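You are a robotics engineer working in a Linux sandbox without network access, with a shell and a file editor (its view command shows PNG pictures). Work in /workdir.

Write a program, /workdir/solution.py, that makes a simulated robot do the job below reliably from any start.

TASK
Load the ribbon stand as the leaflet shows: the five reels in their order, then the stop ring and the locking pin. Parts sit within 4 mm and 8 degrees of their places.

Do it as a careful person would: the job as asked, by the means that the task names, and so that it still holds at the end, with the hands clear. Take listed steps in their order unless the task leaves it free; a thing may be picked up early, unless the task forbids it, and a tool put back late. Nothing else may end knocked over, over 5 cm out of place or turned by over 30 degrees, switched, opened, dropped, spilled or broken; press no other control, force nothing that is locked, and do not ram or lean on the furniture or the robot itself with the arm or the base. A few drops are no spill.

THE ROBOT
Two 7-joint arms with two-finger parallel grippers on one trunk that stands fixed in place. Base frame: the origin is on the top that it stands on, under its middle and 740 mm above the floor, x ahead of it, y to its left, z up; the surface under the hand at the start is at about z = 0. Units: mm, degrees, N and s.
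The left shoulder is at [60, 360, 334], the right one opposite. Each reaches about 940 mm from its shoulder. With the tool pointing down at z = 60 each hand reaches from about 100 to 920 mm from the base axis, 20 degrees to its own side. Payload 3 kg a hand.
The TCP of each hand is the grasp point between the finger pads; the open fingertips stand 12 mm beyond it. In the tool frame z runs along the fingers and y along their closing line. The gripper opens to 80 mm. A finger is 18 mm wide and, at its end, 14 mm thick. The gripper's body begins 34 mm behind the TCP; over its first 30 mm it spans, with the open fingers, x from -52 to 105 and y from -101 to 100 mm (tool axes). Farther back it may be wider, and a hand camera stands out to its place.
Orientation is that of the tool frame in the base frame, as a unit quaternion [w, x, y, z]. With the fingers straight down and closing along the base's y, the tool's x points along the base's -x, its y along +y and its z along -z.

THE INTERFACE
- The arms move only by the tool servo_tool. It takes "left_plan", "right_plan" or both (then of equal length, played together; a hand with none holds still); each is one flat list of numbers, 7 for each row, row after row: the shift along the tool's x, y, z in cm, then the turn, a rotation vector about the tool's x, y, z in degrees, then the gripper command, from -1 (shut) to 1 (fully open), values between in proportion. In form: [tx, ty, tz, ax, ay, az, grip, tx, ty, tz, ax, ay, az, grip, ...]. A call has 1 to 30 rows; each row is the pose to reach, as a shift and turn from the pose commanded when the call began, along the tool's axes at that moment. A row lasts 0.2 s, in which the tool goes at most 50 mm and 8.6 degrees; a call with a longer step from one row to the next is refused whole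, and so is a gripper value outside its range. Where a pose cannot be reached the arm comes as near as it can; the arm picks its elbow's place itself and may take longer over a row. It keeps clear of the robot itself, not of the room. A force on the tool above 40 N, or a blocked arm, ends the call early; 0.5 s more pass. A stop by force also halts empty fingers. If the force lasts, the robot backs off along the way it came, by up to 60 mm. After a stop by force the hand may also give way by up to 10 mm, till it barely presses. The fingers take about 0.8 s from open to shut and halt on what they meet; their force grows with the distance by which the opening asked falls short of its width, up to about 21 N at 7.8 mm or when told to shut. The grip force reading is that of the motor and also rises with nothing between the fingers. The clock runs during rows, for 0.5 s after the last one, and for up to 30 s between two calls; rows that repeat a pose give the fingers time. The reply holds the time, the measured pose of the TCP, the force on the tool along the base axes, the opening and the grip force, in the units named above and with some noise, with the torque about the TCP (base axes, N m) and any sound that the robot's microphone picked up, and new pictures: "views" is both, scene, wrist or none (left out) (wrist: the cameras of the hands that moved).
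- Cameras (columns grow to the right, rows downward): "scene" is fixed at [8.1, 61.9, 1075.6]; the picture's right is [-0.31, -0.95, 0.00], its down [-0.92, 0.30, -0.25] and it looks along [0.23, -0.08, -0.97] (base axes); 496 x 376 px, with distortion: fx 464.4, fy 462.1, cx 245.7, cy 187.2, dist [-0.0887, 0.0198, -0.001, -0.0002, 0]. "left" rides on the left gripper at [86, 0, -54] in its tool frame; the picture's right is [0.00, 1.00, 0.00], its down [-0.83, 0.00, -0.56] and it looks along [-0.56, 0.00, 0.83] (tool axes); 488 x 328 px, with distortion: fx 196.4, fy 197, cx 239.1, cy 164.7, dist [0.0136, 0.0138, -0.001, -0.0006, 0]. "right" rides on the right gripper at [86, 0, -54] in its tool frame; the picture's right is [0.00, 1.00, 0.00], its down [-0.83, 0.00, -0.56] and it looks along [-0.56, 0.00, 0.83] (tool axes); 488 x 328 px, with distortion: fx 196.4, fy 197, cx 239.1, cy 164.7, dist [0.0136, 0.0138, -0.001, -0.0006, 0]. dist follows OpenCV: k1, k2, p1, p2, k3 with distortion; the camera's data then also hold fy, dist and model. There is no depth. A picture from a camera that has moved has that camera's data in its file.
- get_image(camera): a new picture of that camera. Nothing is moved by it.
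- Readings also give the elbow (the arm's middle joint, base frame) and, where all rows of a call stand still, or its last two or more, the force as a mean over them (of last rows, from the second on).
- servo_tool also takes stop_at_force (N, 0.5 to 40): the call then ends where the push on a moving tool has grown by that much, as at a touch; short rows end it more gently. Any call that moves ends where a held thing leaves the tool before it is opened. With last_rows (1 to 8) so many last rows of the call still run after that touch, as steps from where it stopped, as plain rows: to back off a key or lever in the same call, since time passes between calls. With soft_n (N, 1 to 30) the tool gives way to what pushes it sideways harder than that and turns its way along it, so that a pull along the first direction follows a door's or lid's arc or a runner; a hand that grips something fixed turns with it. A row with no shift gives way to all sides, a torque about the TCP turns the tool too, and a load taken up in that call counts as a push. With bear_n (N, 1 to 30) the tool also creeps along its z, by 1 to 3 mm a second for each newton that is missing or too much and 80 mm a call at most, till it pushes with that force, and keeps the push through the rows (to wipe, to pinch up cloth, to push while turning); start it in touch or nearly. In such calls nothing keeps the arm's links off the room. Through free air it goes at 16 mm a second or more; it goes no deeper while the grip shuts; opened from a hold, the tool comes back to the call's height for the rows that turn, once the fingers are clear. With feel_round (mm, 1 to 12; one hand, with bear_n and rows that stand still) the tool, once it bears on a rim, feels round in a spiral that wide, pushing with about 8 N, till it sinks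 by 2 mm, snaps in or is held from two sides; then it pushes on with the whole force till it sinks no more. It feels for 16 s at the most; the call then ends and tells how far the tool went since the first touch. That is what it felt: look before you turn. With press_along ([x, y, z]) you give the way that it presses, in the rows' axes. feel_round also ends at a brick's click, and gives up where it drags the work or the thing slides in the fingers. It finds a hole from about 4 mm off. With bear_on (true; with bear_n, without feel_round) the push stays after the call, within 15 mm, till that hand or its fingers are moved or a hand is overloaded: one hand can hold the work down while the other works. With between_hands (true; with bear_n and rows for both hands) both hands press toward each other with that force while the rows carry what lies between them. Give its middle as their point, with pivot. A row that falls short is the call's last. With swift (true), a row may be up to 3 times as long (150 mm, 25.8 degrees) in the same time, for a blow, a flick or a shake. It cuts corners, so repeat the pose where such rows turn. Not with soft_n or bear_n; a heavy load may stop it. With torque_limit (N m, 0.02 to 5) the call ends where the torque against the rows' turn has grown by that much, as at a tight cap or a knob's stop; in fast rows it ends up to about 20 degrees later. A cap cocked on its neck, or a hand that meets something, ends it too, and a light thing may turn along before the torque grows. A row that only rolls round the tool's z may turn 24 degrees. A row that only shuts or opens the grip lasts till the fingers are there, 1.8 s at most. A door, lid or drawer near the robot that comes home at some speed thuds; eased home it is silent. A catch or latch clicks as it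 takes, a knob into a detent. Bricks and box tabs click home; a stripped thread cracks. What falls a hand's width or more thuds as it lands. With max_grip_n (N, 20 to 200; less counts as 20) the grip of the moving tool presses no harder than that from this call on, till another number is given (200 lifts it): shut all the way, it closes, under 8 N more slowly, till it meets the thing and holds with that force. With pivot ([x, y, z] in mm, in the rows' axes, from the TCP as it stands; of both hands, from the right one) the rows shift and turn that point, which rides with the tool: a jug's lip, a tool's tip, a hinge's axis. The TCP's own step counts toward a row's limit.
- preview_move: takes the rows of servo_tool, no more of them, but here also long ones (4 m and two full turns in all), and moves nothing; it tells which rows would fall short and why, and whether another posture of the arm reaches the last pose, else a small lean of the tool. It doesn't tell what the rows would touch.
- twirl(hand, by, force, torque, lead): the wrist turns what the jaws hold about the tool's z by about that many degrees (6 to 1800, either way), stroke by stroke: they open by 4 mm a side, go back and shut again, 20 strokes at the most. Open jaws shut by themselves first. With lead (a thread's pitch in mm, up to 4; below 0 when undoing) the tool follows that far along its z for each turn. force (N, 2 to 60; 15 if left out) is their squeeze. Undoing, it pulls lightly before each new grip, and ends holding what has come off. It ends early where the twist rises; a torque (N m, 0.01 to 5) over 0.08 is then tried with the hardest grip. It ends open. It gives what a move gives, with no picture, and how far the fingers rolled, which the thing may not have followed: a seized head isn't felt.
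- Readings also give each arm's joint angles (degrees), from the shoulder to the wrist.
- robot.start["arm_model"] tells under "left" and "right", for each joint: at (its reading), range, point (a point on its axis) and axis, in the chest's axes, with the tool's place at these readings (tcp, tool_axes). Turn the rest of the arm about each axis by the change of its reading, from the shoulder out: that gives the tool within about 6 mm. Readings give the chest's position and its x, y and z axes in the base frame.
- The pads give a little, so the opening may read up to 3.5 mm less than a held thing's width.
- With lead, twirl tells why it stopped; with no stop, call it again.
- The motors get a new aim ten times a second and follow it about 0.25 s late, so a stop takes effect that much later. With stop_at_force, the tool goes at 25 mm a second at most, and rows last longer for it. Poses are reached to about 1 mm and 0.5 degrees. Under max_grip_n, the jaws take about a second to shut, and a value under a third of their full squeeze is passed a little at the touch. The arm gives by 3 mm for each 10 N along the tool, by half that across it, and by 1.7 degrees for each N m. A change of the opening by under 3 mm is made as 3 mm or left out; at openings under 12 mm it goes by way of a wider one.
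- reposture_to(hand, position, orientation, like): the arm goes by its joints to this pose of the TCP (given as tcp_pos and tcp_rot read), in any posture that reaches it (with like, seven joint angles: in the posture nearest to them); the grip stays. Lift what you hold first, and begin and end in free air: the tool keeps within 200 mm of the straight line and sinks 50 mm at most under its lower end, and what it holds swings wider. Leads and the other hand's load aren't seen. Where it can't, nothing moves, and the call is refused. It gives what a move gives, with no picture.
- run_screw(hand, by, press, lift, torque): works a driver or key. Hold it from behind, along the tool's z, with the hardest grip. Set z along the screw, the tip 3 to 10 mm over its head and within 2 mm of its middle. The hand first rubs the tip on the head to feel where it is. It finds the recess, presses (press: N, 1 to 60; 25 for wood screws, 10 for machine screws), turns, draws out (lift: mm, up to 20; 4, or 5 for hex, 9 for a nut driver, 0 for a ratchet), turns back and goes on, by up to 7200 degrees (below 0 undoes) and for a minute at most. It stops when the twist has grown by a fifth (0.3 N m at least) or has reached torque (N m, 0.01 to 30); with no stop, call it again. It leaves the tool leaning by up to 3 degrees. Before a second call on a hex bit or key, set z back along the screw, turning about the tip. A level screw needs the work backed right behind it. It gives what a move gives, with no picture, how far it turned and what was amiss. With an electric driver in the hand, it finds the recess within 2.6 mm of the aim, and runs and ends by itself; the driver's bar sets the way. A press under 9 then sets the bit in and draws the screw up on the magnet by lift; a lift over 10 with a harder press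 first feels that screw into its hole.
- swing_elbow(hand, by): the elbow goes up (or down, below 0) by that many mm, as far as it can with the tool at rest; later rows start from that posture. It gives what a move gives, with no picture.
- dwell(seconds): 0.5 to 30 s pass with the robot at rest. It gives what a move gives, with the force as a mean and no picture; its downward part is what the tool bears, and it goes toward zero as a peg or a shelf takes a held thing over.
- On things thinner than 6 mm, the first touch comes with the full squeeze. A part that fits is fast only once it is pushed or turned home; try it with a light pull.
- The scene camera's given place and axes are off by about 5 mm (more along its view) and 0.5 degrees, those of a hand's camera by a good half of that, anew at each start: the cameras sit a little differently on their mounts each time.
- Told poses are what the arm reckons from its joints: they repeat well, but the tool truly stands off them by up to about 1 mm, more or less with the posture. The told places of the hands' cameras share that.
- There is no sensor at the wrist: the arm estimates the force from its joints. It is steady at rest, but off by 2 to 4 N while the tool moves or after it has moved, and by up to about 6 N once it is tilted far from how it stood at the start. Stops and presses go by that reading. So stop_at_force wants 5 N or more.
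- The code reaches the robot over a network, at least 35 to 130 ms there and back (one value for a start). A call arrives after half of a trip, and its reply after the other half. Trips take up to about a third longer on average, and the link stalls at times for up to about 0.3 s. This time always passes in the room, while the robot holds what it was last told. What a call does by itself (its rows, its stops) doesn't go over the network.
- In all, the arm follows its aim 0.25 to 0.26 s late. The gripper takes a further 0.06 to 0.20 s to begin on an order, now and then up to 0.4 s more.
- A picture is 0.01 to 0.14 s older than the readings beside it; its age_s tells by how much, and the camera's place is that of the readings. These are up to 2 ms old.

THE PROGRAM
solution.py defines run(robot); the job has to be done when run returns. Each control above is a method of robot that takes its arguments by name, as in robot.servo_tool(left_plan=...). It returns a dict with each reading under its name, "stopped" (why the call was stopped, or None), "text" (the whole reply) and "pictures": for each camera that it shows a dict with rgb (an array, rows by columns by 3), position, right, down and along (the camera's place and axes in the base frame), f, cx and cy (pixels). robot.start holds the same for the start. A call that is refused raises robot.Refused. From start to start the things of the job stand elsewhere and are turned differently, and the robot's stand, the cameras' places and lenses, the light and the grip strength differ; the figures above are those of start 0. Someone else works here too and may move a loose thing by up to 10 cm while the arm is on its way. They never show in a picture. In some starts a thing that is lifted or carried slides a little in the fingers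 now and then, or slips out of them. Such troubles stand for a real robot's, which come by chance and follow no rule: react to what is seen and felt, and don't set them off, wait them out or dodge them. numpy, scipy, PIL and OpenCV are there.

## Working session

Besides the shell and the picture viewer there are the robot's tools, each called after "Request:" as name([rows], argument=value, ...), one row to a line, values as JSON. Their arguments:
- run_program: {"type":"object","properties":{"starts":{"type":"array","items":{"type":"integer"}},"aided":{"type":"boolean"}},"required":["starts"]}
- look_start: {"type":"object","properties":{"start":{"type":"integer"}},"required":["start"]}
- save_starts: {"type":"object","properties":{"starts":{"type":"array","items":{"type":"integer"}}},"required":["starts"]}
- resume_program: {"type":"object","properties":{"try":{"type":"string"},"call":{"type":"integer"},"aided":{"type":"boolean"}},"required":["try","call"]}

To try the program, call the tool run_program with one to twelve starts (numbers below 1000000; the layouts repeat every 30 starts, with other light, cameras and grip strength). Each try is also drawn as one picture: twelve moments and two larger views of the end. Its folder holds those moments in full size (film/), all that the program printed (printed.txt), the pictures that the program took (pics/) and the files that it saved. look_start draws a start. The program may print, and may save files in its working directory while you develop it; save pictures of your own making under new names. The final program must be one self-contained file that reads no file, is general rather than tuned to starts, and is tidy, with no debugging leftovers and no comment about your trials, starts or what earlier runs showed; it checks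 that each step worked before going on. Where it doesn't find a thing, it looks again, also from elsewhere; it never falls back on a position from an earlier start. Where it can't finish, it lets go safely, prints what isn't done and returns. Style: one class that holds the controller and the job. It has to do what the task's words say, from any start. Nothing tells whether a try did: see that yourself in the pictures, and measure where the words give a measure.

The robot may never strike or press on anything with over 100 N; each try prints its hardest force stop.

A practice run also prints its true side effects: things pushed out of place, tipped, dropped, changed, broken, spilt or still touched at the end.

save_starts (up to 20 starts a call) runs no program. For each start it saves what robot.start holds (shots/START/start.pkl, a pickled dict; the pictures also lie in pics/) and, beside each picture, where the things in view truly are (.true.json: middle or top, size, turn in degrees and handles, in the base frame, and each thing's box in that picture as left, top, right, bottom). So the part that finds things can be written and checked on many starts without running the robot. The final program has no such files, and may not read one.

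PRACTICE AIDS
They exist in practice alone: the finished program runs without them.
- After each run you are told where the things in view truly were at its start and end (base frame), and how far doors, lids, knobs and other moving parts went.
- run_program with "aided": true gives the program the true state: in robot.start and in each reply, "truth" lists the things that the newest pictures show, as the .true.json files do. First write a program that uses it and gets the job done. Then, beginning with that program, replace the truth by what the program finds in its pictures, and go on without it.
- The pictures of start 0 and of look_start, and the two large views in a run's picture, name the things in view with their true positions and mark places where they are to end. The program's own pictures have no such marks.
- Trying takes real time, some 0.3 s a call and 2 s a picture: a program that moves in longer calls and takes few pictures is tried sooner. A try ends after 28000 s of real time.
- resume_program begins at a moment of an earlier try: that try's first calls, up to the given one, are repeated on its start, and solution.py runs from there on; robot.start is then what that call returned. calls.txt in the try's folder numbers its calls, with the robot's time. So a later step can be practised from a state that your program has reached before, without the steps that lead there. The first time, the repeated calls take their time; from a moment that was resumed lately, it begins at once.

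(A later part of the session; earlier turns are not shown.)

```bash
cd /workdir; ls; ls runs/064_start257 runs/064_start259; cat runs/064_start257/printed.txt; echo ------; cat runs/064_start259/printed.txt; wc -l src/*
```

```text
__pycache__
base.py
built.py
bundle.pkl
bundle.py
c1.py
c2.py
cams.pkl
cmpf.py
colours.npy
d1.py
d2.py
d3.py
d4.py
d5.py
d6.py
devlib.py
ed.py
ex1.py
ex2.py
ex3.py
f1.txt
f1_old.txt
f2.txt
f2_old.txt
feas.py
feas2.py
final_v1.py
g0.py
k0.py
lg.sh
m1.py
m2.py
m3.py
mc1.py
mc2.py
mc3.py
mc4.py
mc5.py
mc6.py
mc7.py
mc8.py
mk.py
mont.py
ortho.py
p1.py
p2.py
p3.py
p4.py
p5.py
p6.py
pics
probe.txt
q1.py
q2.py
q3.py
q4.py
q5.py
q6.py
q7.py
q8.py
r1.py
r2.py
r3.py
r4.py
r5.py
r6.py
r7.py
r8.py
resume.txt
runs
s1.py
s2.py
s3.py
s4.py
s5.py
s6.py
s7.py
s8.py
shots
solution.py
src
src_bak27
src_bak31
src_bak39
src_old
src_t
src_v1
src_v2
start0
t1.py
t10.py
t2.py
t3.py
t4.py
t5.py
t6.py
t7.py
t8.py
t9.py
truth30.pkl
u1.py
u2.py
u3.py
u4.py
u5.py
u6.py
u7.py
u8.py
u9.py
v
w1.py
w2.py
w3.py
w4.py
w5.py
w6.py
w7.py
y1.py
y2.py
y3.py
y4.py
y5.py
runs/064_start257:
calls.txt
film
film.png
pics
printed.txt
solution.py

runs/064_start259:
calls.txt
film
film.png
pics
printed.txt
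solution.py
Setback: the gold reel slipped out of the fingers.
Setback: the green reel slipped out of the fingers.
Setback: the green reel slipped out of the fingers.
Setback: the blue reel has slid in the fingers.
Setback: the locking pin has moved.
Setback: the hand fell short of its goal.
Setback: the hand met something on its way.
Setback: the locking pin has moved.
Setback: the locking pin has moved.
Setback: the locking pin has moved.
Setback: the locking pin has moved.
Setback: the locking pin has moved.
Setback: the hand met something on its way.
Setback: the locking pin has moved.
Setback: the locking pin has moved.
Setback: the hand met something on its way.
Setback: the locking pin has moved.
Not in place: locking pin.
------
Setback: the stop ring slipped out of the fingers.
Setback: the stop ring has moved.
Setback: the stop ring has moved.
Setback: no grip can bring the stop ring to the stand.
Setback: the stop ring has moved.
Setback: no grip can bring the stop ring to the stand.
Setback: the stop ring has moved.
Setback: no grip can bring the stop ring to the stand.
Setback: no grip can bring the stop ring to the stand.
Setback: the stop ring has moved.
Setback: no grip can bring the stop ring to the stand.
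Setback: the stop ring has moved.
Setback: no grip can bring the stop ring to the stand.
Not in place: stop ring, locking pin.
  129 src/a_space.py
  133 src/b_shapes.py
  257 src/c_vision.py
  143 src/d_arm.py
  445 src/e_job.py
  174 src/f_job.py
   21 src/fake.py
  253 src/g_job.py
   68 src/log.py
   15 src/resume.py
   30 src/spy.py
    9 src/truth.py
   12 src/x1.py
   32 src/x2.py
   20 src/x3.py
   23 src/x4.py
   31 src/x5.py
   13 src/x6.py
   19 src/x7.py
   21 src/x8.py
   18 src/x9.py
 1866 total
```

View /workdir/runs/064_start257/film.png

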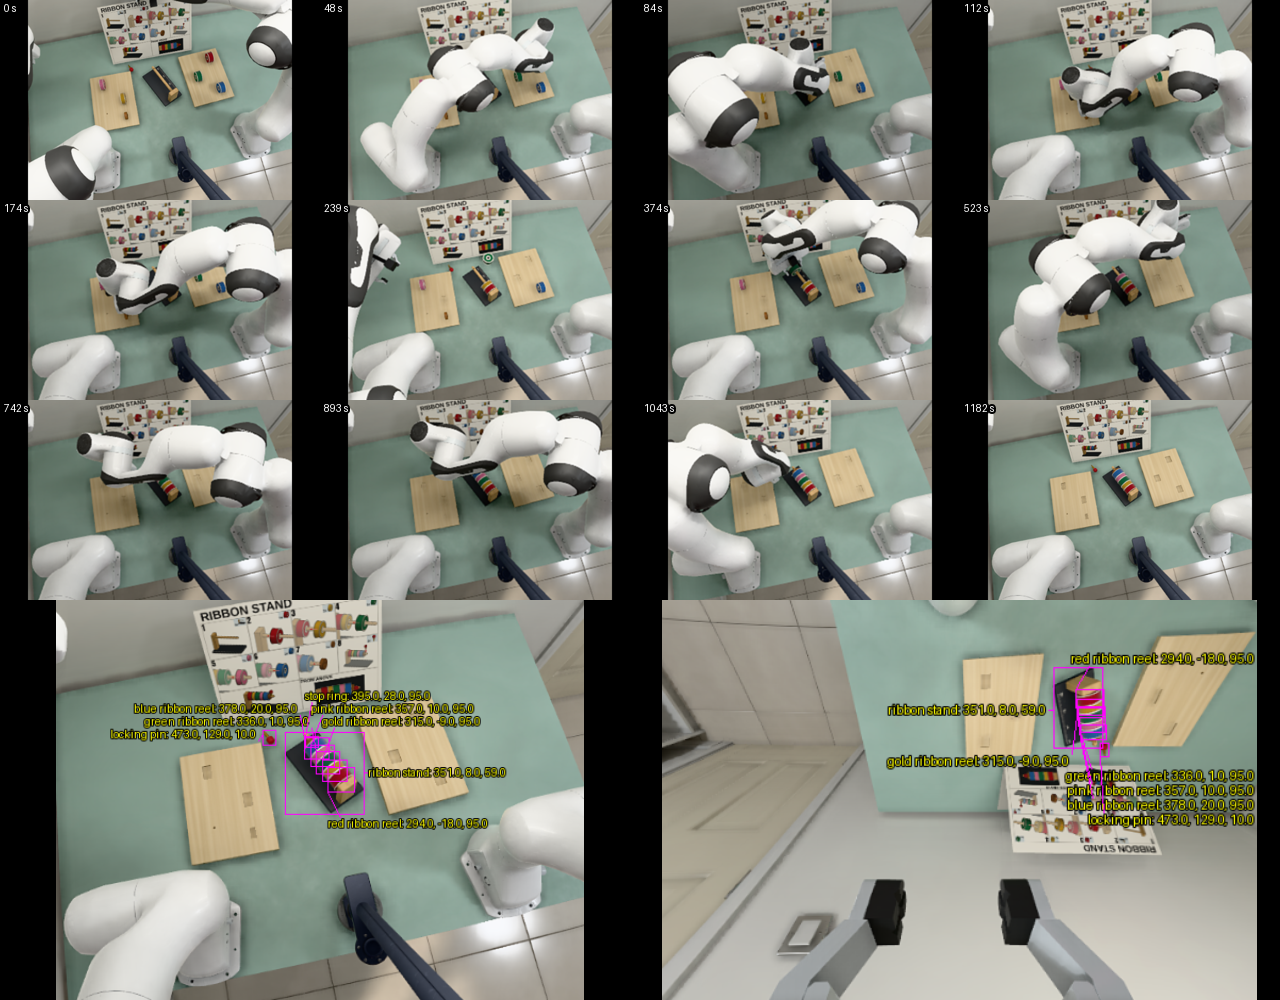

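View /workdir/runs/064_start259/film.png

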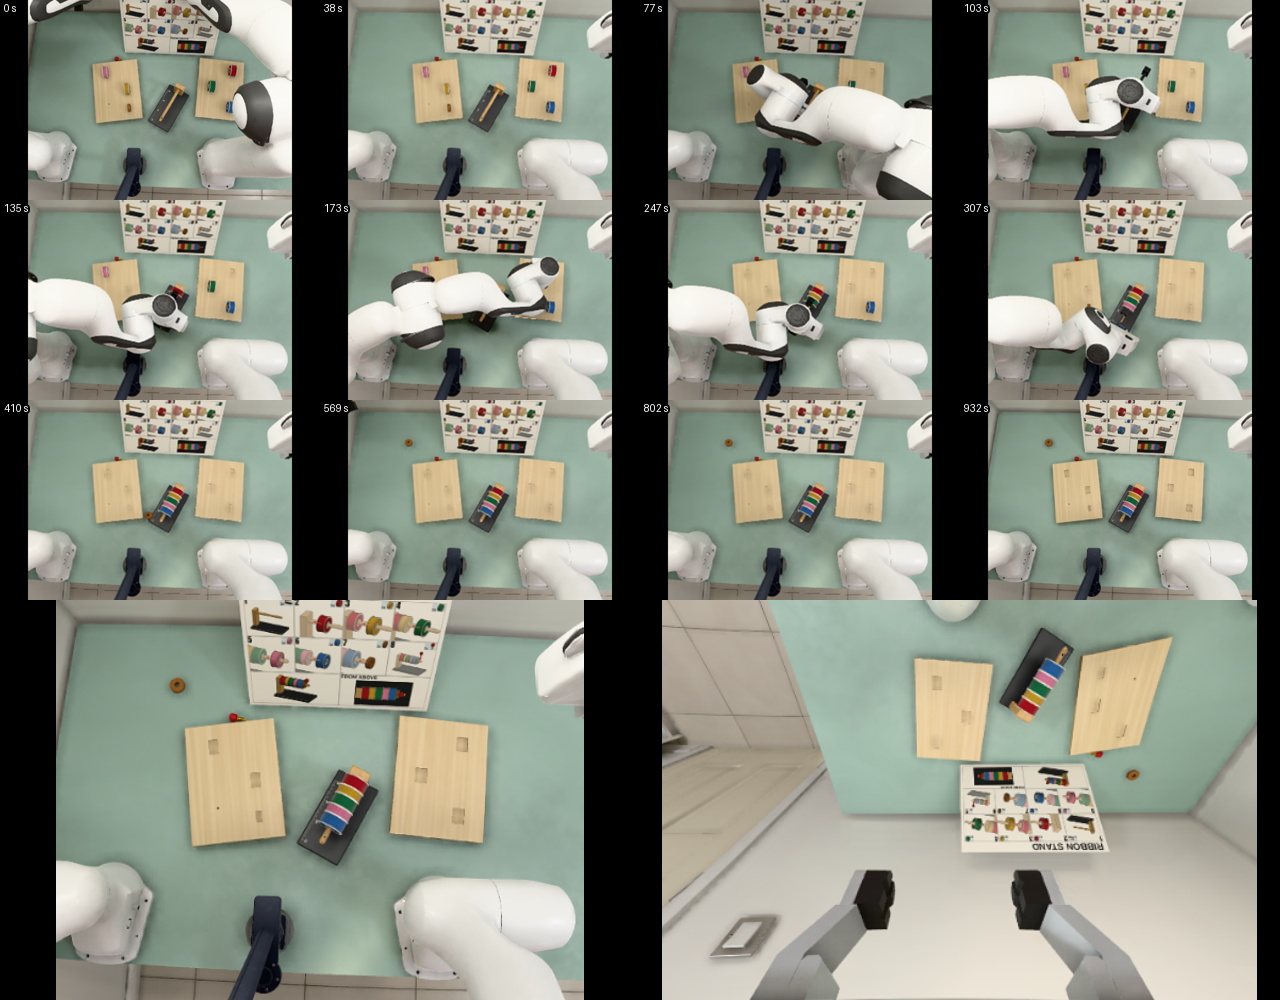

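```bash
cd /workdir; cat src/a_space.py src/b_shapes.py
```

```text
"""Load the ribbon stand: five reels in the leaflet's order, the stop ring, the locking pin.

The hand cameras find each thing by fitting a model of it to colours and edges. Grips and
arm postures are chosen against a model of the room. Units are mm, degrees and N.
"""
import itertools
from types import SimpleNamespace as Record

import cv2
import numpy as np
from scipy.spatial.transform import Rotation

inv = np.linalg.inv
norm = np.linalg.norm


# ---------------------------------------------------------------- frames and solids

def nudge(step):
    """The frame(s) for a shift and a rotation vector, six numbers each."""
    step = np.asarray(step, float)
    frame = np.zeros(step.shape[:-1] + (4, 4))
    spin = Rotation.from_rotvec(step[..., 3:].reshape(-1, 3), degrees=True)
    frame[..., :3, :3] = spin.as_matrix().reshape(step.shape[:-1] + (3, 3))
    frame[..., :3, 3] = step[..., :3]
    frame[..., 3, 3] = 1
    return frame


def step_between(start, end):
    """The shift and rotation vector from start to end, in the axes of start."""
    frame = inv(start) @ end
    spin = Rotation.from_matrix(frame[..., :3, :3].reshape(-1, 3, 3)).as_rotvec(degrees=True)
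    return np.concatenate([frame[..., :3, 3], spin.reshape(frame.shape[:-2] + (3,))], -1)


def shift(x=0.0, y=0.0, z=0.0):
    frame = np.eye(4)
    frame[:3, 3] = x, y, z
    return frame


def turn(axis, degrees):
    frame = np.eye(4)
    i, j = {"x": (1, 2), "y": (2, 0), "z": (0, 1)}[axis]
    c, s = np.cos(np.radians(degrees)), np.sin(np.radians(degrees))
    frame[i, i], frame[i, j], frame[j, i], frame[j, j] = c, -s, s, c
    return frame


def carry(frame, points):
    return points @ frame[..., :3, :3].swapaxes(-1, -2) + frame[..., None, :3, 3]


def heading(frame):
    return np.degrees(np.arctan2(frame[1, 0], frame[0, 0]))


def levelled(frame):
    """The frame rolled about its x until its y is level."""
    rise = np.degrees(np.arcsin(np.clip(frame[2, 0], -1, 1)))
    return shift(*frame[:3, 3]) @ turn("z", heading(frame)) @ turn("y", -rise)


def grounded(frame):
    """The frame set flat on the table."""
    return shift(*frame[:2, 3]) @ turn("z", heading(frame))


def aimed(frame, axis):
    """The frame turned the shortest way until its x lies along the axis."""
    old, new = frame[:3, 0], np.divide(axis, norm(axis))
    normal = np.cross(old, new)
    angle = np.degrees(np.arctan2(norm(normal), old @ new))
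    return frame @ nudge(np.r_[0, 0, 0, normal @ frame[:3, :3] * angle / max(norm(normal), 1e-9)])


def raised(frame, height):
    return shift(z=max(0.0, height - frame[2, 3])) @ frame


def box(low, high):
    low, high = np.array(low, float), np.array(high, float)
    return Record(frame=shift(*(low + high) / 2), half=(high - low) / 2, round=False)


def drum(start, end, radius):
    """A cylinder along x."""
    return Record(frame=shift((start + end) / 2), half=np.array([(end - start) / 2, radius, radius]), round=True)


def placed(frame, solids):
    return [Record(frame=frame @ s.frame, half=s.half, round=s.round) for s in solids]


def distance(solids, points):
    """Signed distance of each point from the nearest solid."""
    nearest = np.full(points.shape[:-1], np.inf)
    for solid in solids:
        x, y, z = np.moveaxis(np.abs((points - solid.frame[:3, 3]) @ solid.frame[:3, :3]), -1, 0)
        if solid.round:
            over = np.stack([x - solid.half[0], np.hypot(y, z) - solid.half[1]])
        else:
            over = np.stack([x - solid.half[0], y - solid.half[1], z - solid.half[2]])
        outside = np.sqrt((np.maximum(over, 0) ** 2).sum(0))
        nearest = np.minimum(nearest, outside + np.minimum(over.max(0), 0))
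    return nearest


def first_hit(solids, eye, rays, shrink=0.0):
    """How many ray lengths from the eye each ray meets a solid."""
    nearest = np.full(rays.shape[:-1], np.inf)
    for solid in solids:
        half = solid.half - shrink
        origin = (eye - solid.frame[:3, 3]) @ solid.frame[:3, :3]
        way = np.moveaxis(rays @ solid.frame[:3, :3], -1, 0) + 1e-9
        middle = [-o / w for o, w in zip(origin, way)]
        span = [h / np.abs(w) for h, w in zip(half, way)]
        if solid.round:
            square = way[1] ** 2 + way[2] ** 2
            mid = -(origin[1] * way[1] + origin[2] * way[2]) / square
            chord = mid ** 2 - (origin[1] ** 2 + origin[2] ** 2 - half[1] ** 2) / square
            middle[1:], span[1:] = [mid], [np.sign(chord) * np.sqrt(np.abs(chord))]
        enter = np.max(np.subtract(middle, span), 0)
        leave = np.min(np.add(middle, span), 0)
        nearest = np.minimum(nearest, np.where((enter < leave) & (enter > 0), enter, np.inf))
    return nearest


# ---------------------------------------------------------------- the things

RED, GOLD, GREEN, PINK, BLUE, BROWN, BRASS, WOOD, PLY, BLACK, PAPER, WHITE, TABLE, UNSEEN = range(14)
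SHADES = {      # hue and its play; least and greatest saturation; least and greatest brightness
    RED: (2, 12, 0.36, 2, 30, 300), GOLD: (43.5, 7.5, 0.44, 2, 55, 300), GREEN: (125, 45, 0.22, 2, 22, 300),
    PINK: (344, 14, 0.17, 0.7, 45, 300), BLUE: (212, 18, 0.18, 2, 30, 300), BROWN: (30, 6, 0.47, 2, 30, 300),
    BRASS: (55, 18, 0.36, 2, 30, 300), WOOD: (35, 6, 0.38, 0.68, 60, 300), PLY: (36, 10, 0.19, 0.4, 70, 300),
    BLACK: (0, 999, -1, 0.33, -50, 95), PAPER: (25, 45, -1, 0.16, 130, 300), WHITE: (0, 999, -1, 0.45, 45, 300),
    TABLE: (138, 32, 0.06, 0.24, 45, 300)}
REELS = {"red": (RED, 26), "gold": (GOLD, 20), "green": (GREEN, 26), "pink": (PINK, 20), "blue": (BLUE, 26)}
POST_FACE, ROD_TIP, CROSS_HOLE = -75.0, 79.2, 64.2      # along the stand, from its middle
ROD_HEIGHT, ROD_RADIUS, BORE = 95.15, 6.15, 6.33
PIN_SHOULDER, PIN_TIP = 25.1, 36.5                      # along the pin, from the middle of its head


def circle(count=48):
    angles = np.arange(count) * 2 * np.pi / count
    return np.c_[np.cos(angles), np.sin(angles)]


def oblong(width, height, across, upward):
    corners = np.array([[1, -1], [1, 1], [-1, 1], [-1, -1], [1, -1]]) * [width / 2, height / 2]
    counts = (upward, across, upward, across)
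    return np.concatenate([np.linspace(a, b, n, endpoint=False) for a, b, n in zip(corners, corners[1:], counts)])


def loft(section, profile, frame=np.eye(4)):
    """Sweep a section along x. A profile row is: x, scale, colour of the next band, its divisions."""
    bands = list(zip(profile, profile[1:]))
    rows = np.vstack([np.linspace(a[:2], b[:2], a[3], endpoint=False) for a, b in bands] + [profile[-1][:2]])
    along = np.broadcast_to(rows[:, None, :1], (len(rows), len(section), 1))
    here = carry(frame, np.concatenate([along, rows[:, None, 1:] * section], -1))
    there = np.roll(here, -1, 1)
    index = np.arange((len(rows) - 1) * len(section)).reshape(-1, len(section))
    return dict(
        centres=((here[:-1] + here[1:] + there[:-1] + there[1:]) / 4).reshape(-1, 3),
        areas=(np.cross(there[:-1] - here[1:], there[1:] - here[:-1]) / 2).reshape(-1, 3),
        colours=np.repeat([a[2] for a, _ in bands for _ in range(a[3])], len(section)),
        edges=np.vstack([np.stack([here[1:-1], there[1:-1]], 2), np.stack([there[:-1], there[1:]], 2)]).reshape(-1, 2, 3),
        sides=np.vstack([np.stack([index[:-1], index[1:]], 2), np.stack([index, np.roll(index, -1, 1)], 2)]).reshape(-1, 2))


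def thing(name, colour, meshes, solids, **facts):
    """A model: faces with outward area vectors, the edges between them, and evenly spread spots."""
    mesh = {key: np.concatenate([m[key] for m in meshes]) for key in meshes[0]}
    firsts = np.cumsum([0] + [len(m["centres"]) for m in meshes])
    mesh["sides"] = np.concatenate([m["sides"] + first for m, first in zip(meshes, firsts)])
    total = np.cumsum(norm(mesh["areas"], axis=1) * (mesh["colours"] != UNSEEN))
    spots = np.searchsorted(total, (np.arange(1, 301) * 0.618034) % 1 * total[-1])
    return Record(name=name, colour=colour, solids=solids, spots=spots, surface=total[-1],
                  pose=None, is_part="width" in facts, on_rod=False, home=False, **mesh, **facts)


def uncovered(item, frame, solids):
    """A model's mesh at this frame, without what the solids cover."""
    centres, areas = carry(frame, item.centres), item.areas @ frame[:3, :3].T
    bare = distance(solids, centres + 2 * areas / (norm(areas, axis=1, keepdims=True) + 1e-9)) > 0
    kept = bare[item.sides].all(1)
    return dict(centres=centres, areas=areas, colours=np.where(bare, item.colours, UNSEEN),
                edges=carry(frame, item.edges[kept]), sides=item.sides[kept])


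def joined(base, part, frame):
    """One model of a thing and a part that sits on it at this frame."""
    added = placed(frame, part.solids)
    whole = thing(base.name, base.colour, [uncovered(base, np.eye(4), added), uncovered(part, frame, base.solids)],
                  base.solids + added)
    whole.pose = base.pose
    return whole


def reel(name):
    colour, width = REELS[name]
    a, b, rim, label = width / 2 + 0.1, width / 2 - 1.55, 27.85, 23.8
    profile = [(a, BORE, UNSEEN, 1), (-a, BORE, WHITE, 2), (-a, 11.95, colour, 3), (-a, label, WHITE, 1), (-a, rim, WHITE, 1),
               (-b, rim, WHITE, 1), (-b, 26.3, colour, 6), (b, 26.3, WHITE, 1), (b, rim, WHITE, 1), (a, rim, WHITE, 1),
               (a, label, colour, 3), (a, 11.95, WHITE, 2), (a, BORE, UNSEEN, 1), (a - 0.01, BORE)]
    solids = [drum(-a, a, 26.4), drum(-a, -b, 28), drum(b, a, 28)]
    return thing(name + " reel", colour, [loft(circle(), profile)], solids, width=width, radius=28.0)


def stop_ring():
    profile = [(6, BORE, UNSEEN, 1), (-6, BORE, BROWN, 4), (-6, 17, BROWN, 1), (-5, 17.9, BROWN, 4),
               (5, 17.9, BROWN, 1), (6, 17, BROWN, 4), (6, BORE, UNSEEN, 1), (5.99, BORE)]
    return thing("stop ring", BROWN, [loft(circle(), profile)], [drum(-6, 6, 18)], width=12, radius=18.0)


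def locking_pin():
    profile = [(-9.5, 0, RED, 2), (-9.5, 5.25, RED, 3), (-5.5, 9.9, RED, 5), (5.5, 9.9, RED, 3), (9.6, 5.55, RED, 1),
               (9.6, 3.87, BRASS, 12), (PIN_SHOULDER, 3.87, BRASS, 1), (PIN_SHOULDER, 2.1, BRASS, 6),
               (PIN_TIP - 2, 2.1, BRASS, 2), (PIN_TIP, 1, BRASS, 1), (PIN_TIP, 0)]
    solids = [drum(-9.5, 9.6, 5.7), drum(-5.5, 5.5, 10), drum(5, PIN_SHOULDER, 3.9), drum(PIN_SHOULDER, PIN_TIP - 1, 2.1)]
    return thing("locking pin", RED, [loft(circle(32), profile)], solids, width=19, radius=10.0)


def ribbon_stand():
    base = loft(oblong(102.8, 12, 14, 1), [(-97.7, 0, BLACK, 3), (-97.7, 1, BLACK, 24), (97.7, 1, BLACK, 3), (97.7, 0)], shift(z=6))
    post = loft(oblong(42, 104, 8, 16), [(-94.4, 0, WOOD, 4), (-94.4, 1, WOOD, 4), (-76.2, 1, WOOD, 4), (-76.2, 0)], shift(z=64))
    rod = loft(circle(), [(POST_FACE + 3, ROD_RADIUS, WOOD, 50), (ROD_TIP - 4.3, ROD_RADIUS, WOOD, 3),
                          (ROD_TIP, 3.6, WOOD, 1), (ROD_TIP, 0)], shift(z=ROD_HEIGHT))
    hole = loft(circle(24), [(0, 2.6, WOOD, 1), (0, 2.25, UNSEEN, 1), (0, 0)],
                shift(CROSS_HOLE, 0, ROD_HEIGHT + ROD_RADIUS - 0.2) @ turn("y", -90))
    solids = [box((-97.7, -51.5, 0), (97.7, 51.5, 12)), box((-94.4, -21, 0), (-76.2, 21, 116))]
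    solids += placed(shift(z=ROD_HEIGHT), [drum(POST_FACE, ROD_TIP - 3, ROD_RADIUS)])
    return thing("stand", BLACK, [base, post, rod, hole], solids)


def parts_board():
    slab = loft(oblong(210, 280, 20, 26), [(0, 0, UNSEEN, 1), (0, 1, PLY, 1), (16, 1, PLY, 12), (16, 0)],
                turn("z", 90) @ turn("y", -90) @ turn("x", 90))
    return thing("board", PLY, [slab], [box((-140, -105, 0), (140, 105, 16))])


# In the leaflet's frame: its sheet, with x up from the lower edge and z out of it, and the berth that the arms give it.
SHEET = turn("y", -55)
BERTH = placed(SHEET, [box((40, -213, -30), (322, 213, 3)), box((130, -224, -44), (336, 224, 14))])


def leaflet():
    sheet = loft(oblong(420, 322, 30, 24), [(-2, 1, UNSEEN, 1), (0, 1, PAPER, 12), (0, 0)], SHEET @ shift(161) @ turn("y", -90))
    solids = placed(SHEET, [box((0, -210, -30), (322, 210, 0))]) + [box((100, -210, 0), (190, 210, 135))]
    return thing("leaflet", PAPER, [sheet], solids)


def finger_pads(opening):
    """The clear edges of the two black pads in the tool's frame, as a model whose every edge is a contour."""
    lines = [((8.83, 1.5, 9.5), (8.83, 8.3, 9.5), 4), ((8.83, 9.3, 8.2), (8.83, 9.41, -4.6), 8),
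             ((6.9, 7.62, -6.21), (-5.5, 7.58, -6.21), 6), ((-7.11, 1.5, -6.21), (-7.11, 6.6, -6.21), 4)]
    chains = [np.linspace(start, end, count + 1) + [0, opening / 2, 0] for start, end, count in lines]
    edges = np.concatenate([np.stack([chain[:-1], chain[1:]], 1) * [1, side, 1] for chain in chains for side in (1, -1)])
    return Record(edges=edges, sides=np.tile([0, 1], (len(edges), 1)), centres=np.zeros((2, 3)),
                  areas=np.array([[1, 0, 0], [-1, 0, 0]]), colours=np.array([BLACK, BLACK]), solids=[])
```

```bash
cd /workdir; cat src/c_vision.py src/d_arm.py
```

```text
# ---------------------------------------------------------------- pictures

def finger_solids(opening):
    inner = opening / 2
    finger = [box((-10, inner - 0.5, -14), (10, inner + 16, 13)), box((-12, inner, -40), (12, inner + 28, -12)),
              box((-17, inner - 1, -60), (17, inner + 42, -27))]
    return finger + placed(turn("z", 180), finger)


def told_eye(picture):
    eye = shift(*picture["position"])
    eye[:3, :3] = Rotation.from_matrix(np.transpose([picture[k] for k in ("right", "down", "along")])).as_matrix()
    return eye


def ramp(value, low, high, soft):
    return np.clip(np.minimum(value - low, high - value) / soft + 0.5, 0, 1)


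def likeness(image):
    """For each colour a map of how well each pixel has it, from 0 to 1."""
    hue, saturation, brightness = np.moveaxis(cv2.cvtColor(image, cv2.COLOR_RGB2HSV), -1, 0)
    saturation = saturation * brightness / (brightness + 10)
    maps = np.zeros((UNSEEN,) + hue.shape, np.float32)
    for colour, (middle, play, pale, deep, dark, light) in SHADES.items():
        off = (hue - middle + 180) % 360 - 180
        maps[colour] = (ramp(off, -play, play, play / 2) * ramp(brightness, dark, light, 30)
                        * ramp(saturation, pale, deep, 0.03 + 0.25 * saturation))
    return maps


def make_view(picture, camera, opening):
    tool = told_eye(picture) @ inv(camera.told)
    image = cv2.GaussianBlur(picture["rgb"].astype(np.float32), (0, 0), 0.6) * camera.gains
    return Record(picture=picture, tool=tool, eye=tool @ camera.place, fingers=placed(tool, finger_solids(opening)),
                  dist=picture["dist"], focal=np.array([picture["f"], picture["fy"]]),
                  centre=np.array([picture["cx"], picture["cy"]]), image=image, maps=likeness(image))


def pixels(view, points):
    """Where points, given in the camera's frame, show in the picture."""
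    x, y = np.moveaxis(points[..., :2] / np.maximum(points[..., 2:], 1), -1, 0)
    k1, k2, p1, p2 = view.dist[:4]
    square = np.minimum(x * x + y * y, 4)
    swell = 1 + square * (k1 + k2 * square)
    return view.centre + view.focal * np.stack([x * swell + 2 * p1 * x * y + p2 * (square + 2 * x * x),
                                                y * swell + 2 * p2 * x * y + p1 * (square + 2 * y * y)], -1)


def inside(view, spots, border=0):
    return np.all((spots >= border) & (spots <= np.array(view.image.shape[1::-1]) - 1 - border), -1)


def rays_through(view, spots):
    """The rays through pixels, in the base frame, each one unit deep along the camera's axis."""
    lens = np.array([[view.focal[0], 0, view.centre[0]], [0, view.focal[1], view.centre[1]], [0, 0, 1]])
    flat = cv2.undistortPoints(spots.reshape(-1, 1, 2).astype(float), lens, np.array(view.dist)).reshape(spots.shape)
    return np.concatenate([flat, np.ones_like(flat[..., :1])], -1) @ view.eye[:3, :3].T


def depth_map(view, solids):
    """How deep in the picture the first of the solids stands at each pixel."""
    height, width = view.image.shape[:2]
    rays = rays_through(view, np.dstack(np.meshgrid(np.arange(1.5, width, 4), np.arange(1.5, height, 4))))
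    return first_hit(solids, view.eye[:3, 3], rays).repeat(4, 0).repeat(4, 1)[:height, :width]


def sample(view, maps, layers, points):
    """The maps' values where points, given in the camera's frame, show; and whether they are in the picture."""
    spots = pixels(view, points)
    shown = inside(view, spots) & (points[..., 2] > 15)
    columns, rows = np.moveaxis(np.where(shown[..., None], spots + 0.5, 0).astype(int), -1, 0)
    return [values[layers, rows, columns] if values.ndim == 3 else values[rows, columns] for values in maps], shown


def evidence(view, item):
    """For each colour a map of how each pixel speaks for (1) or against (-1) a thing's face of that colour."""
    maps = view.maps - view.maps[TABLE]
    if item.colour <= BROWN:
        maps[:BRASS] = 1.6 * view.maps[:BRASS] - 0.6
        maps[WHITE] = -(view.maps[item.colour] + view.maps[TABLE]) / 3
    return maps


def agreement(item, poses, sights, count=300):
    """For each pose: the pixels that agree with the model less those that don't, and all that it shows in."""
    spots = item.spots[:count]
    normals = item.areas[spots] / norm(item.areas[spots], axis=1, keepdims=True)
    agree, area = np.zeros((2, len(poses)))
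    for view, maps, depths in sights:
        to_camera = inv(view.eye) @ poses
        points = carry(to_camera, item.centres[spots])
        (votes, depth), shown = sample(view, (maps, depths), item.colours[spots], points)
        facing = np.maximum(0, -np.sum(normals @ to_camera[:, :3, :3].swapaxes(1, 2) * points, -1))
        cover = facing / np.maximum(points[..., 2], 15) ** 3 * (shown & (points[..., 2] < depth + 2))
        cover *= view.focal[0] ** 2 * item.surface / count
        agree += np.sum(cover * votes, 1)
        area += np.sum(cover, 1)
    return agree, area


def borne_out(item, pose, sights):
    (agree,), (area,) = agreement(item, pose[None], sights)
    return agree > 0.12 * area + 30


def climb(seeds, worth, spread, rounds, chance):
    """Improve the best of the seed poses by ever smaller random steps; returns the best pose reached."""
    poses, worths = seeds, worth(seeds, 80)
    for keep, size in zip(np.geomspace(24, 1, rounds).round().astype(int), np.geomspace(1, 0.07, rounds)):
        poses = poses[np.argsort(-worths)[:keep]]
        steps = chance.normal(size=(len(poses), max(16, 200 // len(poses)), 6)) * spread * size
        steps[:, 0] = 0
        trials = poses[:, None] @ nudge(steps)
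        values = worth(trials.reshape(-1, 4, 4), 120 if size > 0.3 else 300).reshape(steps.shape[:2])
        poses, worths = trials[np.arange(len(poses)), values.argmax(1)], values.max(1)
    return poses[worths.argmax()]


def seeds_in(item, sights, heights, chance):
    """Level poses, headed at random, that put a thing about where pixels of its colour are."""
    points = []
    for view, maps, depths in sights:
        rows, columns = np.nonzero((maps[item.colour] > 0.3) & (depths > 0))
        if len(rows):
            chosen = chance.integers(len(rows), size=1600 // len(sights))
            rays = rays_through(view, np.c_[columns[chosen], rows[chosen]])
            reach = (chance.uniform(*heights, len(rays)) - view.eye[2, 3]) / np.minimum(rays[:, 2], -0.01)
            points.append(view.eye[:3, 3] + rays * reach[:, None])
    points = np.concatenate(points or [np.zeros((0, 3))])
    points[:, :2] += chance.normal(0, 0.25 * item.radius if item.is_part else 0, (len(points), 2))
    return nudge(np.c_[points, np.zeros((len(points), 2)), chance.uniform(-180, 180, len(points))])


def outline(item, pose, view, others):
    """The model's visible contours: points, pixels, normals, lengths, and the colour that lies behind each normal.

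    A normal is one pixel or half a millimetre long, whichever is more.
    """
    eye = view.eye[:3, 3]
    to_camera = inv(view.eye) @ pose
    front = np.sum(item.areas * (inv(to_camera)[:3, 3] - item.centres), 1)[item.sides] > 0
    colours = item.colours[item.sides]
    chosen = np.flatnonzero((front[:, 0] != front[:, 1]) | (front.all(1) & (colours[:, 0] != colours[:, 1])))
    faces = item.sides[chosen, np.where(front, colours, 99)[chosen].argmin(1)]
    points = item.edges[chosen].mean(1)
    ends = pixels(view, carry(to_camera, item.edges[chosen]))
    spots, normals = ends.mean(1), (ends[:, 1] - ends[:, 0])[:, ::-1] * [-1, 1]
    normals[np.sum(normals * (pixels(view, carry(to_camera, item.centres[faces])) - spots), 1) > 0] *= -1
    length = norm(normals, axis=1)
    rays = carry(pose, points) - eye
    depth = carry(to_camera, points)[:, 2]
    shown = inside(view, spots, 5) & (depth > 15) & (length > 0.2)
    shown &= first_hit(placed(pose, item.solids), eye, rays, 0.4) > 1
    shown &= first_hit(view.fingers + others, eye, rays) > 1 - 1 / norm(rays, axis=1)
    length = length[shown] / np.maximum(1, 0.5 * view.focal[0] / depth[shown])
    return points[shown], spots[shown], normals[shown] / length[:, None], length, item.colours[faces[shown]]


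def nearest_edges(view, spots, normals, colours, reach):
    """How far along its normal the likeliest edge lies from each spot, and how sharp that edge is."""
    steps = np.arange(-reach - 1.5, reach + 1.51, 0.25)
    lines = spots[:, None] + normals[:, None] * steps[:, None]
    sideways = normals[:, None, ::-1] * [1, -1]
    profile = np.mean([cv2.remap(view.image, (lines + sideways * k).astype(np.float32), None, cv2.INTER_CUBIC,
                                 borderMode=cv2.BORDER_REPLICATE) for k in (-1, 0, 1)], 0)
    slope = norm(profile[:, 4:] - profile[:, :-4], axis=2)
    middle, steps = slope[:, 2:-2], steps[4:-4]
    peaks = middle * (middle >= slope[:, 1:-3]) * (middle >= slope[:, 3:-1])
    columns, rows = np.moveaxis(np.clip(lines + 0.5, 0, np.array(view.image.shape[1::-1]) - 1).astype(int), -1, 0)
    own = view.maps[np.minimum(colours, BRASS)[:, None], rows, columns] * (colours[:, None] <= BRASS)
    fading = np.maximum(0, own[:, :-8] - own[:, 8:])
    best = (peaks * (0.1 + fading) * np.exp(-0.5 * (steps / reach) ** 2)).argmax(1)
    rows = np.arange(len(best))
    before, at, after = (slope[rows, best + k] for k in (0, 2, 4))
    between = np.clip((before - after) / np.minimum(before - 2 * at + after, -1e-6), -2, 2)
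    return steps[best] + between / 4, peaks[rows, best]


def fit_edges(item, pose, views, others, play, reaches):
    """Draw the model's contours onto the pictures' edges: the pose, and the share of them that lie on one."""
    state, spread, share = np.zeros(6), np.maximum(play, 0.001), 0.0
    for reach in reaches:
        found = []
        for view in views:
            points, spots, normals, length, colours = outline(item, pose @ nudge(state), view, others)
            if len(points):
                off, sharp = nearest_edges(view, spots, normals, colours, reach)
                weight = np.minimum(sharp / 30, 1) * (sharp > 6) * np.minimum(length / 3, 1)
                scales = normals / np.sum(normals ** 2, 1, keepdims=True)
                found.append((view, points, spots + normals * off[:, None], scales, weight))
        if not found:
            return pose, 0.0
        weights = np.concatenate([f[4] for f in found])
        for _ in range(3):
            poses = pose @ nudge(state + np.vstack([np.zeros(6), 1e-3 * np.eye(6)]))
            misses = np.hstack([np.sum((pixels(view, carry(inv(view.eye) @ poses, points)) - seen) * scales, -1)
                                for view, points, seen, scales, _ in found])
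            miss, slopes = misses[0], (misses[1:] - misses[0]) / 1e-3
            trust = slopes * weights / (1 + (miss / (reach / 4)) ** 2) / 0.5 ** 2
            state -= np.linalg.solve(trust @ slopes.T + np.diag(spread ** -2), trust @ miss + state / spread ** 2)
        share = np.mean((np.abs(miss) < 0.8) & (weights > 0))
    return pose @ nudge(state), share


def settled(part, pose, floor):
    """The nearest pose in which a part lies or stands straight on its floor, and the play that is left to it."""
    standing = abs(pose[2, 0]) > 0.7
    pose = shift(*pose[:3, 3]) @ turn("z", heading(pose)) @ turn("y", -90 * np.sign(pose[2, 0]) * standing)
    lowest = carry(pose, part.centres)[:, 2].min()
    return shift(z=np.clip(lowest, 0, floor) - lowest) @ pose, (2, 2, 2, 0, 0.3, 0.3 if standing else 6)


def calibrate(camera, views, opening):
    """Find how a camera sits on its mount, and its colour cast, from the fingers in its pictures."""
    views = [Record(**{**vars(view), "eye": camera.place, "fingers": []}) for view in views]
    fits = [fit_edges(finger_pads(opening), shift(*start), views, [], (9, 9, 9, 0.3, 0.3, 0.3), (6, 4, 3, 2, 1.5, 1.2))
            for start in itertools.product((0, -4, 4), repeat=3)]
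    pose, share = max(fits, key=lambda fit: fit[1])
    camera.place = inv(pose) @ camera.place
    flanks = np.array([(9, side * (opening / 2 + y), z) for side in (1, -1) for y, z in ((12, 4), (12.5, 0), (13, -3), (17, -15))])
    columns, rows = pixels(views[0], carry(inv(camera.place), flanks)).round().astype(int).T
    grey = np.median([view.image[rows, columns] for view in views], (0, 1))
    camera.gains = camera.gains * grey.mean() / grey
    return share


def ground_map(views, colour, points):
    """How well each point has a colour, in the view that shows it best."""
    found = [sample(view, [view.maps[colour]], None, carry(inv(view.eye), points)) for view in views]
    return np.max([values * shown for (values,), shown in found], 0)


def table_ends(views):
    """How far the table top reaches: to the right, to the left and ahead."""
    ahead, across = np.arange(100, 1000, 10.0), np.arange(-1000, 1001, 10.0)
    top = ground_map(views, TABLE, np.dstack(np.meshgrid(ahead, across, [0.0], indexing="ij")))
    top = cv2.medianBlur(top.astype(np.float32), 3) > 0.5
    columns, rows = across[top[:40].mean(0) > 0.5], ahead[top.mean(1) > 0.15]
    if not len(columns) or not len(rows):
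        raise RuntimeError("the table top was not seen")
    return columns.min(), columns.max(), rows.max()


def reel_order(views, pose):
    """The reels' colours from the post outward, as the leaflet's picture from above has them."""
    colours = np.array([colour for colour, _ in REELS.values()])
    upward, across = np.arange(12.0, 76), np.arange(-20.0, -175, -1)
    points = carry(pose @ SHEET, np.dstack(np.meshgrid(upward, across, [0.0], indexing="ij")))
    heights = np.array([[np.convolve(ground_map([view], colour, points).sum(0), np.ones(11) / 11, "same")
                         for colour in colours] for view in views])
    best = heights[heights.max(2).min(1).argmax()]
    if best.max(1).min() < 19:
        raise RuntimeError("the leaflet could not be read")
    return colours[np.argsort(best.argmax(1))].tolist()


# ---------------------------------------------------------------- the arms

DOWN = turn("x", 180)       # a tool that points down, with its camera on the side of +x
UPRIGHT = turn("y", -90)
PARKED = np.array([0, -45, 0, 100, 0, 125, 0], float)
MAST = [box((-110, -30, 0), (82, 30, 110))] + placed(UPRIGHT, [drum(0, 45, 54)])
MAST += placed(shift(z=100) @ turn("y", -12), [box((-30, -18, 0), (12, 18, 1000))])
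BULK = np.array([(0, y, -72, 38) for y in range(-68, 69, 34)]       # balls round the gripper's body,
                + [(-42, 0, -55, 17), (-40, 0, -80, 20)]            # the box on its back,
                + [(88, 0, -63, 26), (55, 0, -78, 26)]              # its camera,
                + [(-16, -66, -120, 28), (16, -66, -120, 28)]       # the handle above it,
                + [(0, 88, -100, 22), (0, 60, -112, 20)])           # and its cable


def hand_balls(opening):
    """Balls (x, y, z, radius) that cover the gripper, in the tool's frame."""
    balls = [(x, side * (opening / 2 + share * thick), z, 0)
             for z, thick in ((12, 14), (2, 14), (-8, 16), (-20, 21), (-32, 26))
             for x in (-9, 0, 9) for share in (0, 0.5, 1) for side in (-1, 1)]
    balls += [(x, y, -45, 15) for x in (-20, 0, 20) for y in np.linspace(-90, 90, 11)]
    return np.vstack([balls, BULK])


def part_balls(part, frame):
    return np.c_[carry(frame, part.centres[part.spots[:120]]), np.zeros(120)]


def make_arm(model, chest):
    """Joint twists from the arm's model, and balls that cover its links."""
    axes = np.array(model["axis"]) @ chest[:3, :3].T
    axes /= norm(axes, axis=1, keepdims=True)
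    points = carry(chest, np.array(model["point"]))
    tool = shift(*model["tcp"])
    tool[:3, :3] = Rotation.from_matrix(np.transpose(model["tool_axes"])).as_matrix()
    tool = chest @ tool
    twists = np.zeros((7, 4, 4))
    twists[:, :3, :3] = np.cross(np.eye(3), axes[:, None])
    twists[:, :3, 3] = np.cross(points, axes)
    shoulder, elbow, wrist = points[1], points[3], points[5]
    forearm = axes[4] * np.sign(axes[4] @ (wrist - elbow))
    balls = [(0, shoulder - [0, 0, k], 50) for k in (110, 220)] + [(0, shoulder + axes[1] * k, 68) for k in (-62, 62)]
    balls += [(1, shoulder + (points[2] - shoulder) * k, 72) for k in (0.45, 0.8)]
    balls += [(2, elbow + axes[3] * k, 70) for k in (-55, 0, 55)]
    balls += [(4, wrist - forearm * back + axes[5] * out, radius) for back, out, radius in
              ((370, 0, 72), (290, 0, 72), (220, 10, 70), (150, 55, 58), (75, 78, 56), (0, 78, 62), (0, 0, 64))]
    balls += [(5, tool[:3, 3] - tool[:3, 2] * back, 58) for back in (145, 200, 240)]
    links, centres, radii = map(np.array, zip(*balls))
    column = placed(shift(*shoulder[:2]) @ UPRIGHT, [drum(0, 70, 74), drum(70, shoulder[2] + 70, 61)])
    foot = placed(shift(*shoulder[:2]), [box((-160, -100, 0), (20, 100, 140))])
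    limits = np.array(model["range"]).T
    limits[0, 3] = 30       # here the elbow is all but straight
    return Record(zero=np.array(model["at"]), limits=limits, axes=axes, points=points, tool=tool,
                  twists=twists, links=links, centres=centres, radii=radii, base=column + foot)


def link_frames(arm, joints):
    angles = np.radians(joints - arm.zero)[..., None, None]
    frames = np.eye(4) + np.sin(angles) * arm.twists + (1 - np.cos(angles)) * (arm.twists @ arm.twists)
    for k in range(1, 7):
        frames[..., k, :, :] = frames[..., k - 1, :, :] @ frames[..., k, :, :]
    return frames


def tool_at(arm, joints):
    return link_frames(arm, joints)[..., 6, :, :] @ arm.tool


def follow(arm, joints, goal, rounds):
    """Postures led to a tool pose by the least joint motion, and whether each got there."""
    for _ in range(rounds + 1):
        frames = link_frames(arm, joints)
        tool = frames[:, 6] @ arm.tool
        step = step_between(tool, goal).reshape(-1, 2, 3) * [[1 / 300], [np.pi / 180]]
        error = (step @ tool[:, :3, :3].swapaxes(1, 2)).reshape(-1, 6)
        size = norm(error, axis=1)
        axes = (frames[..., :3, :3] @ arm.axes[..., None])[..., 0]
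        points = (frames[..., :3, :3] @ arm.points[..., None])[..., 0] + frames[..., :3, 3]
        effect = np.concatenate([np.cross(axes, tool[:, None, :3, 3] - points) / 300, axes], -1)
        push = np.linalg.solve(effect.swapaxes(1, 2) @ effect + 2e-3 * np.eye(6), error[..., None])
        change = np.degrees(effect @ push)[..., 0] / np.maximum(1, size / 0.5)[:, None]
        joints = np.clip(joints + change, *arm.limits)
    return joints, size < 2e-3


def postures_along(arm, poses):
    """Joint tracks (track, step, joint) that run through the tool poses well inside the limits."""
    side = np.sign(arm.axes[0, 2])
    aim = side * np.degrees(np.arctan2(*(poses[0][:3, 3] - arm.points[0])[1::-1]))
    seeds = np.array([(aim + swing, lean, twist, 130, 0, 50, roll) for swing, twist in
                      ((0, 0), (-35, 35), (35, -35), (35, 35), (-35, -35), (-70, 70), (70, -70))
                      for lean in (-30, 25) for roll in (-160, -45, 70)], float)
    joints, there = follow(arm, seeds, poses[0], 16)
    joints = joints[there]
    track = joints[np.unique(np.round(joints / 12), axis=0, return_index=True)[1], None]
    for start, end in zip(poses[:1] + poses, poses):
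        step = step_between(start, end)
        count = int(max(norm(step[:3]) / 35, norm(step[3:]) / 8)) + 1
        for k in range(1, count + 1):
            if not len(track):
                return track
            joints, there = follow(arm, track[:, -1], start @ nudge(step * k / count), 2)
            inside = np.all((joints > arm.limits[0] + 5) & (joints < arm.limits[1] - 5), 1)
            track = np.concatenate([track, joints[:, None]], 1)[there & inside]
    return track


def find_way(start, goal, clear, limits, chance):
    """Postures from start to goal with clear lines between them; a tree of such ways is grown from either end."""
    trees = [[start]], [[goal]]
    for attempt in range(1200):
        tree, other = trees[attempt % 2], trees[1 - attempt % 2]
        if attempt:
            aim = chance.dirichlet([1, 1, 0.5]) @ [start, goal, PARKED] + chance.normal(0, 10 + attempt ** 0.5, 7)
            way = min(tree, key=lambda way: norm(aim - way[-1]))
            joints = np.clip(way[-1] + (aim - way[-1]) * min(1, 35 / norm(aim - way[-1])), limits[0] + 6, limits[1] - 6)
            if not clear(way[-1], joints):
                continue
            tree.append(way + [joints])
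        rest = min(other, key=lambda rest: norm(rest[-1] - tree[-1][-1]))
        if clear(tree[-1][-1], rest[-1]):
            way = (tree[-1] + rest[::-1])[::-1 if attempt % 2 else 1]
            for k in range(len(way) - 2, 0, -1):
                if clear(way[k - 1], way[k + 1]):
                    del way[k]
            return way[1:]
    return None


def arm_balls(arm, joints, extra):
    """Centres and radii of the links' balls, followed by extra balls that ride with the tool."""
    frames = link_frames(arm, joints)
    links = frames[..., arm.links, :, :]
    centres = (links[..., :3, :3] @ arm.centres[..., None])[..., 0] + links[..., :3, 3]
    riding = carry(frames[..., 6, :, :] @ arm.tool, extra[:, :3])
    return np.concatenate([centres, riding], -2), np.r_[arm.radii, extra[:, 3]]


def strain(arm, track):
    """How awkward each joint track is: near a limit, or with the elbow swung out."""
    room = np.minimum(track - arm.limits[0], arm.limits[1] - track).min((1, 2))
    return np.maximum(0, 20 - room) / 6 + (np.abs(track[..., 2]) + np.abs(track[..., 4])).max(1) / 90
```

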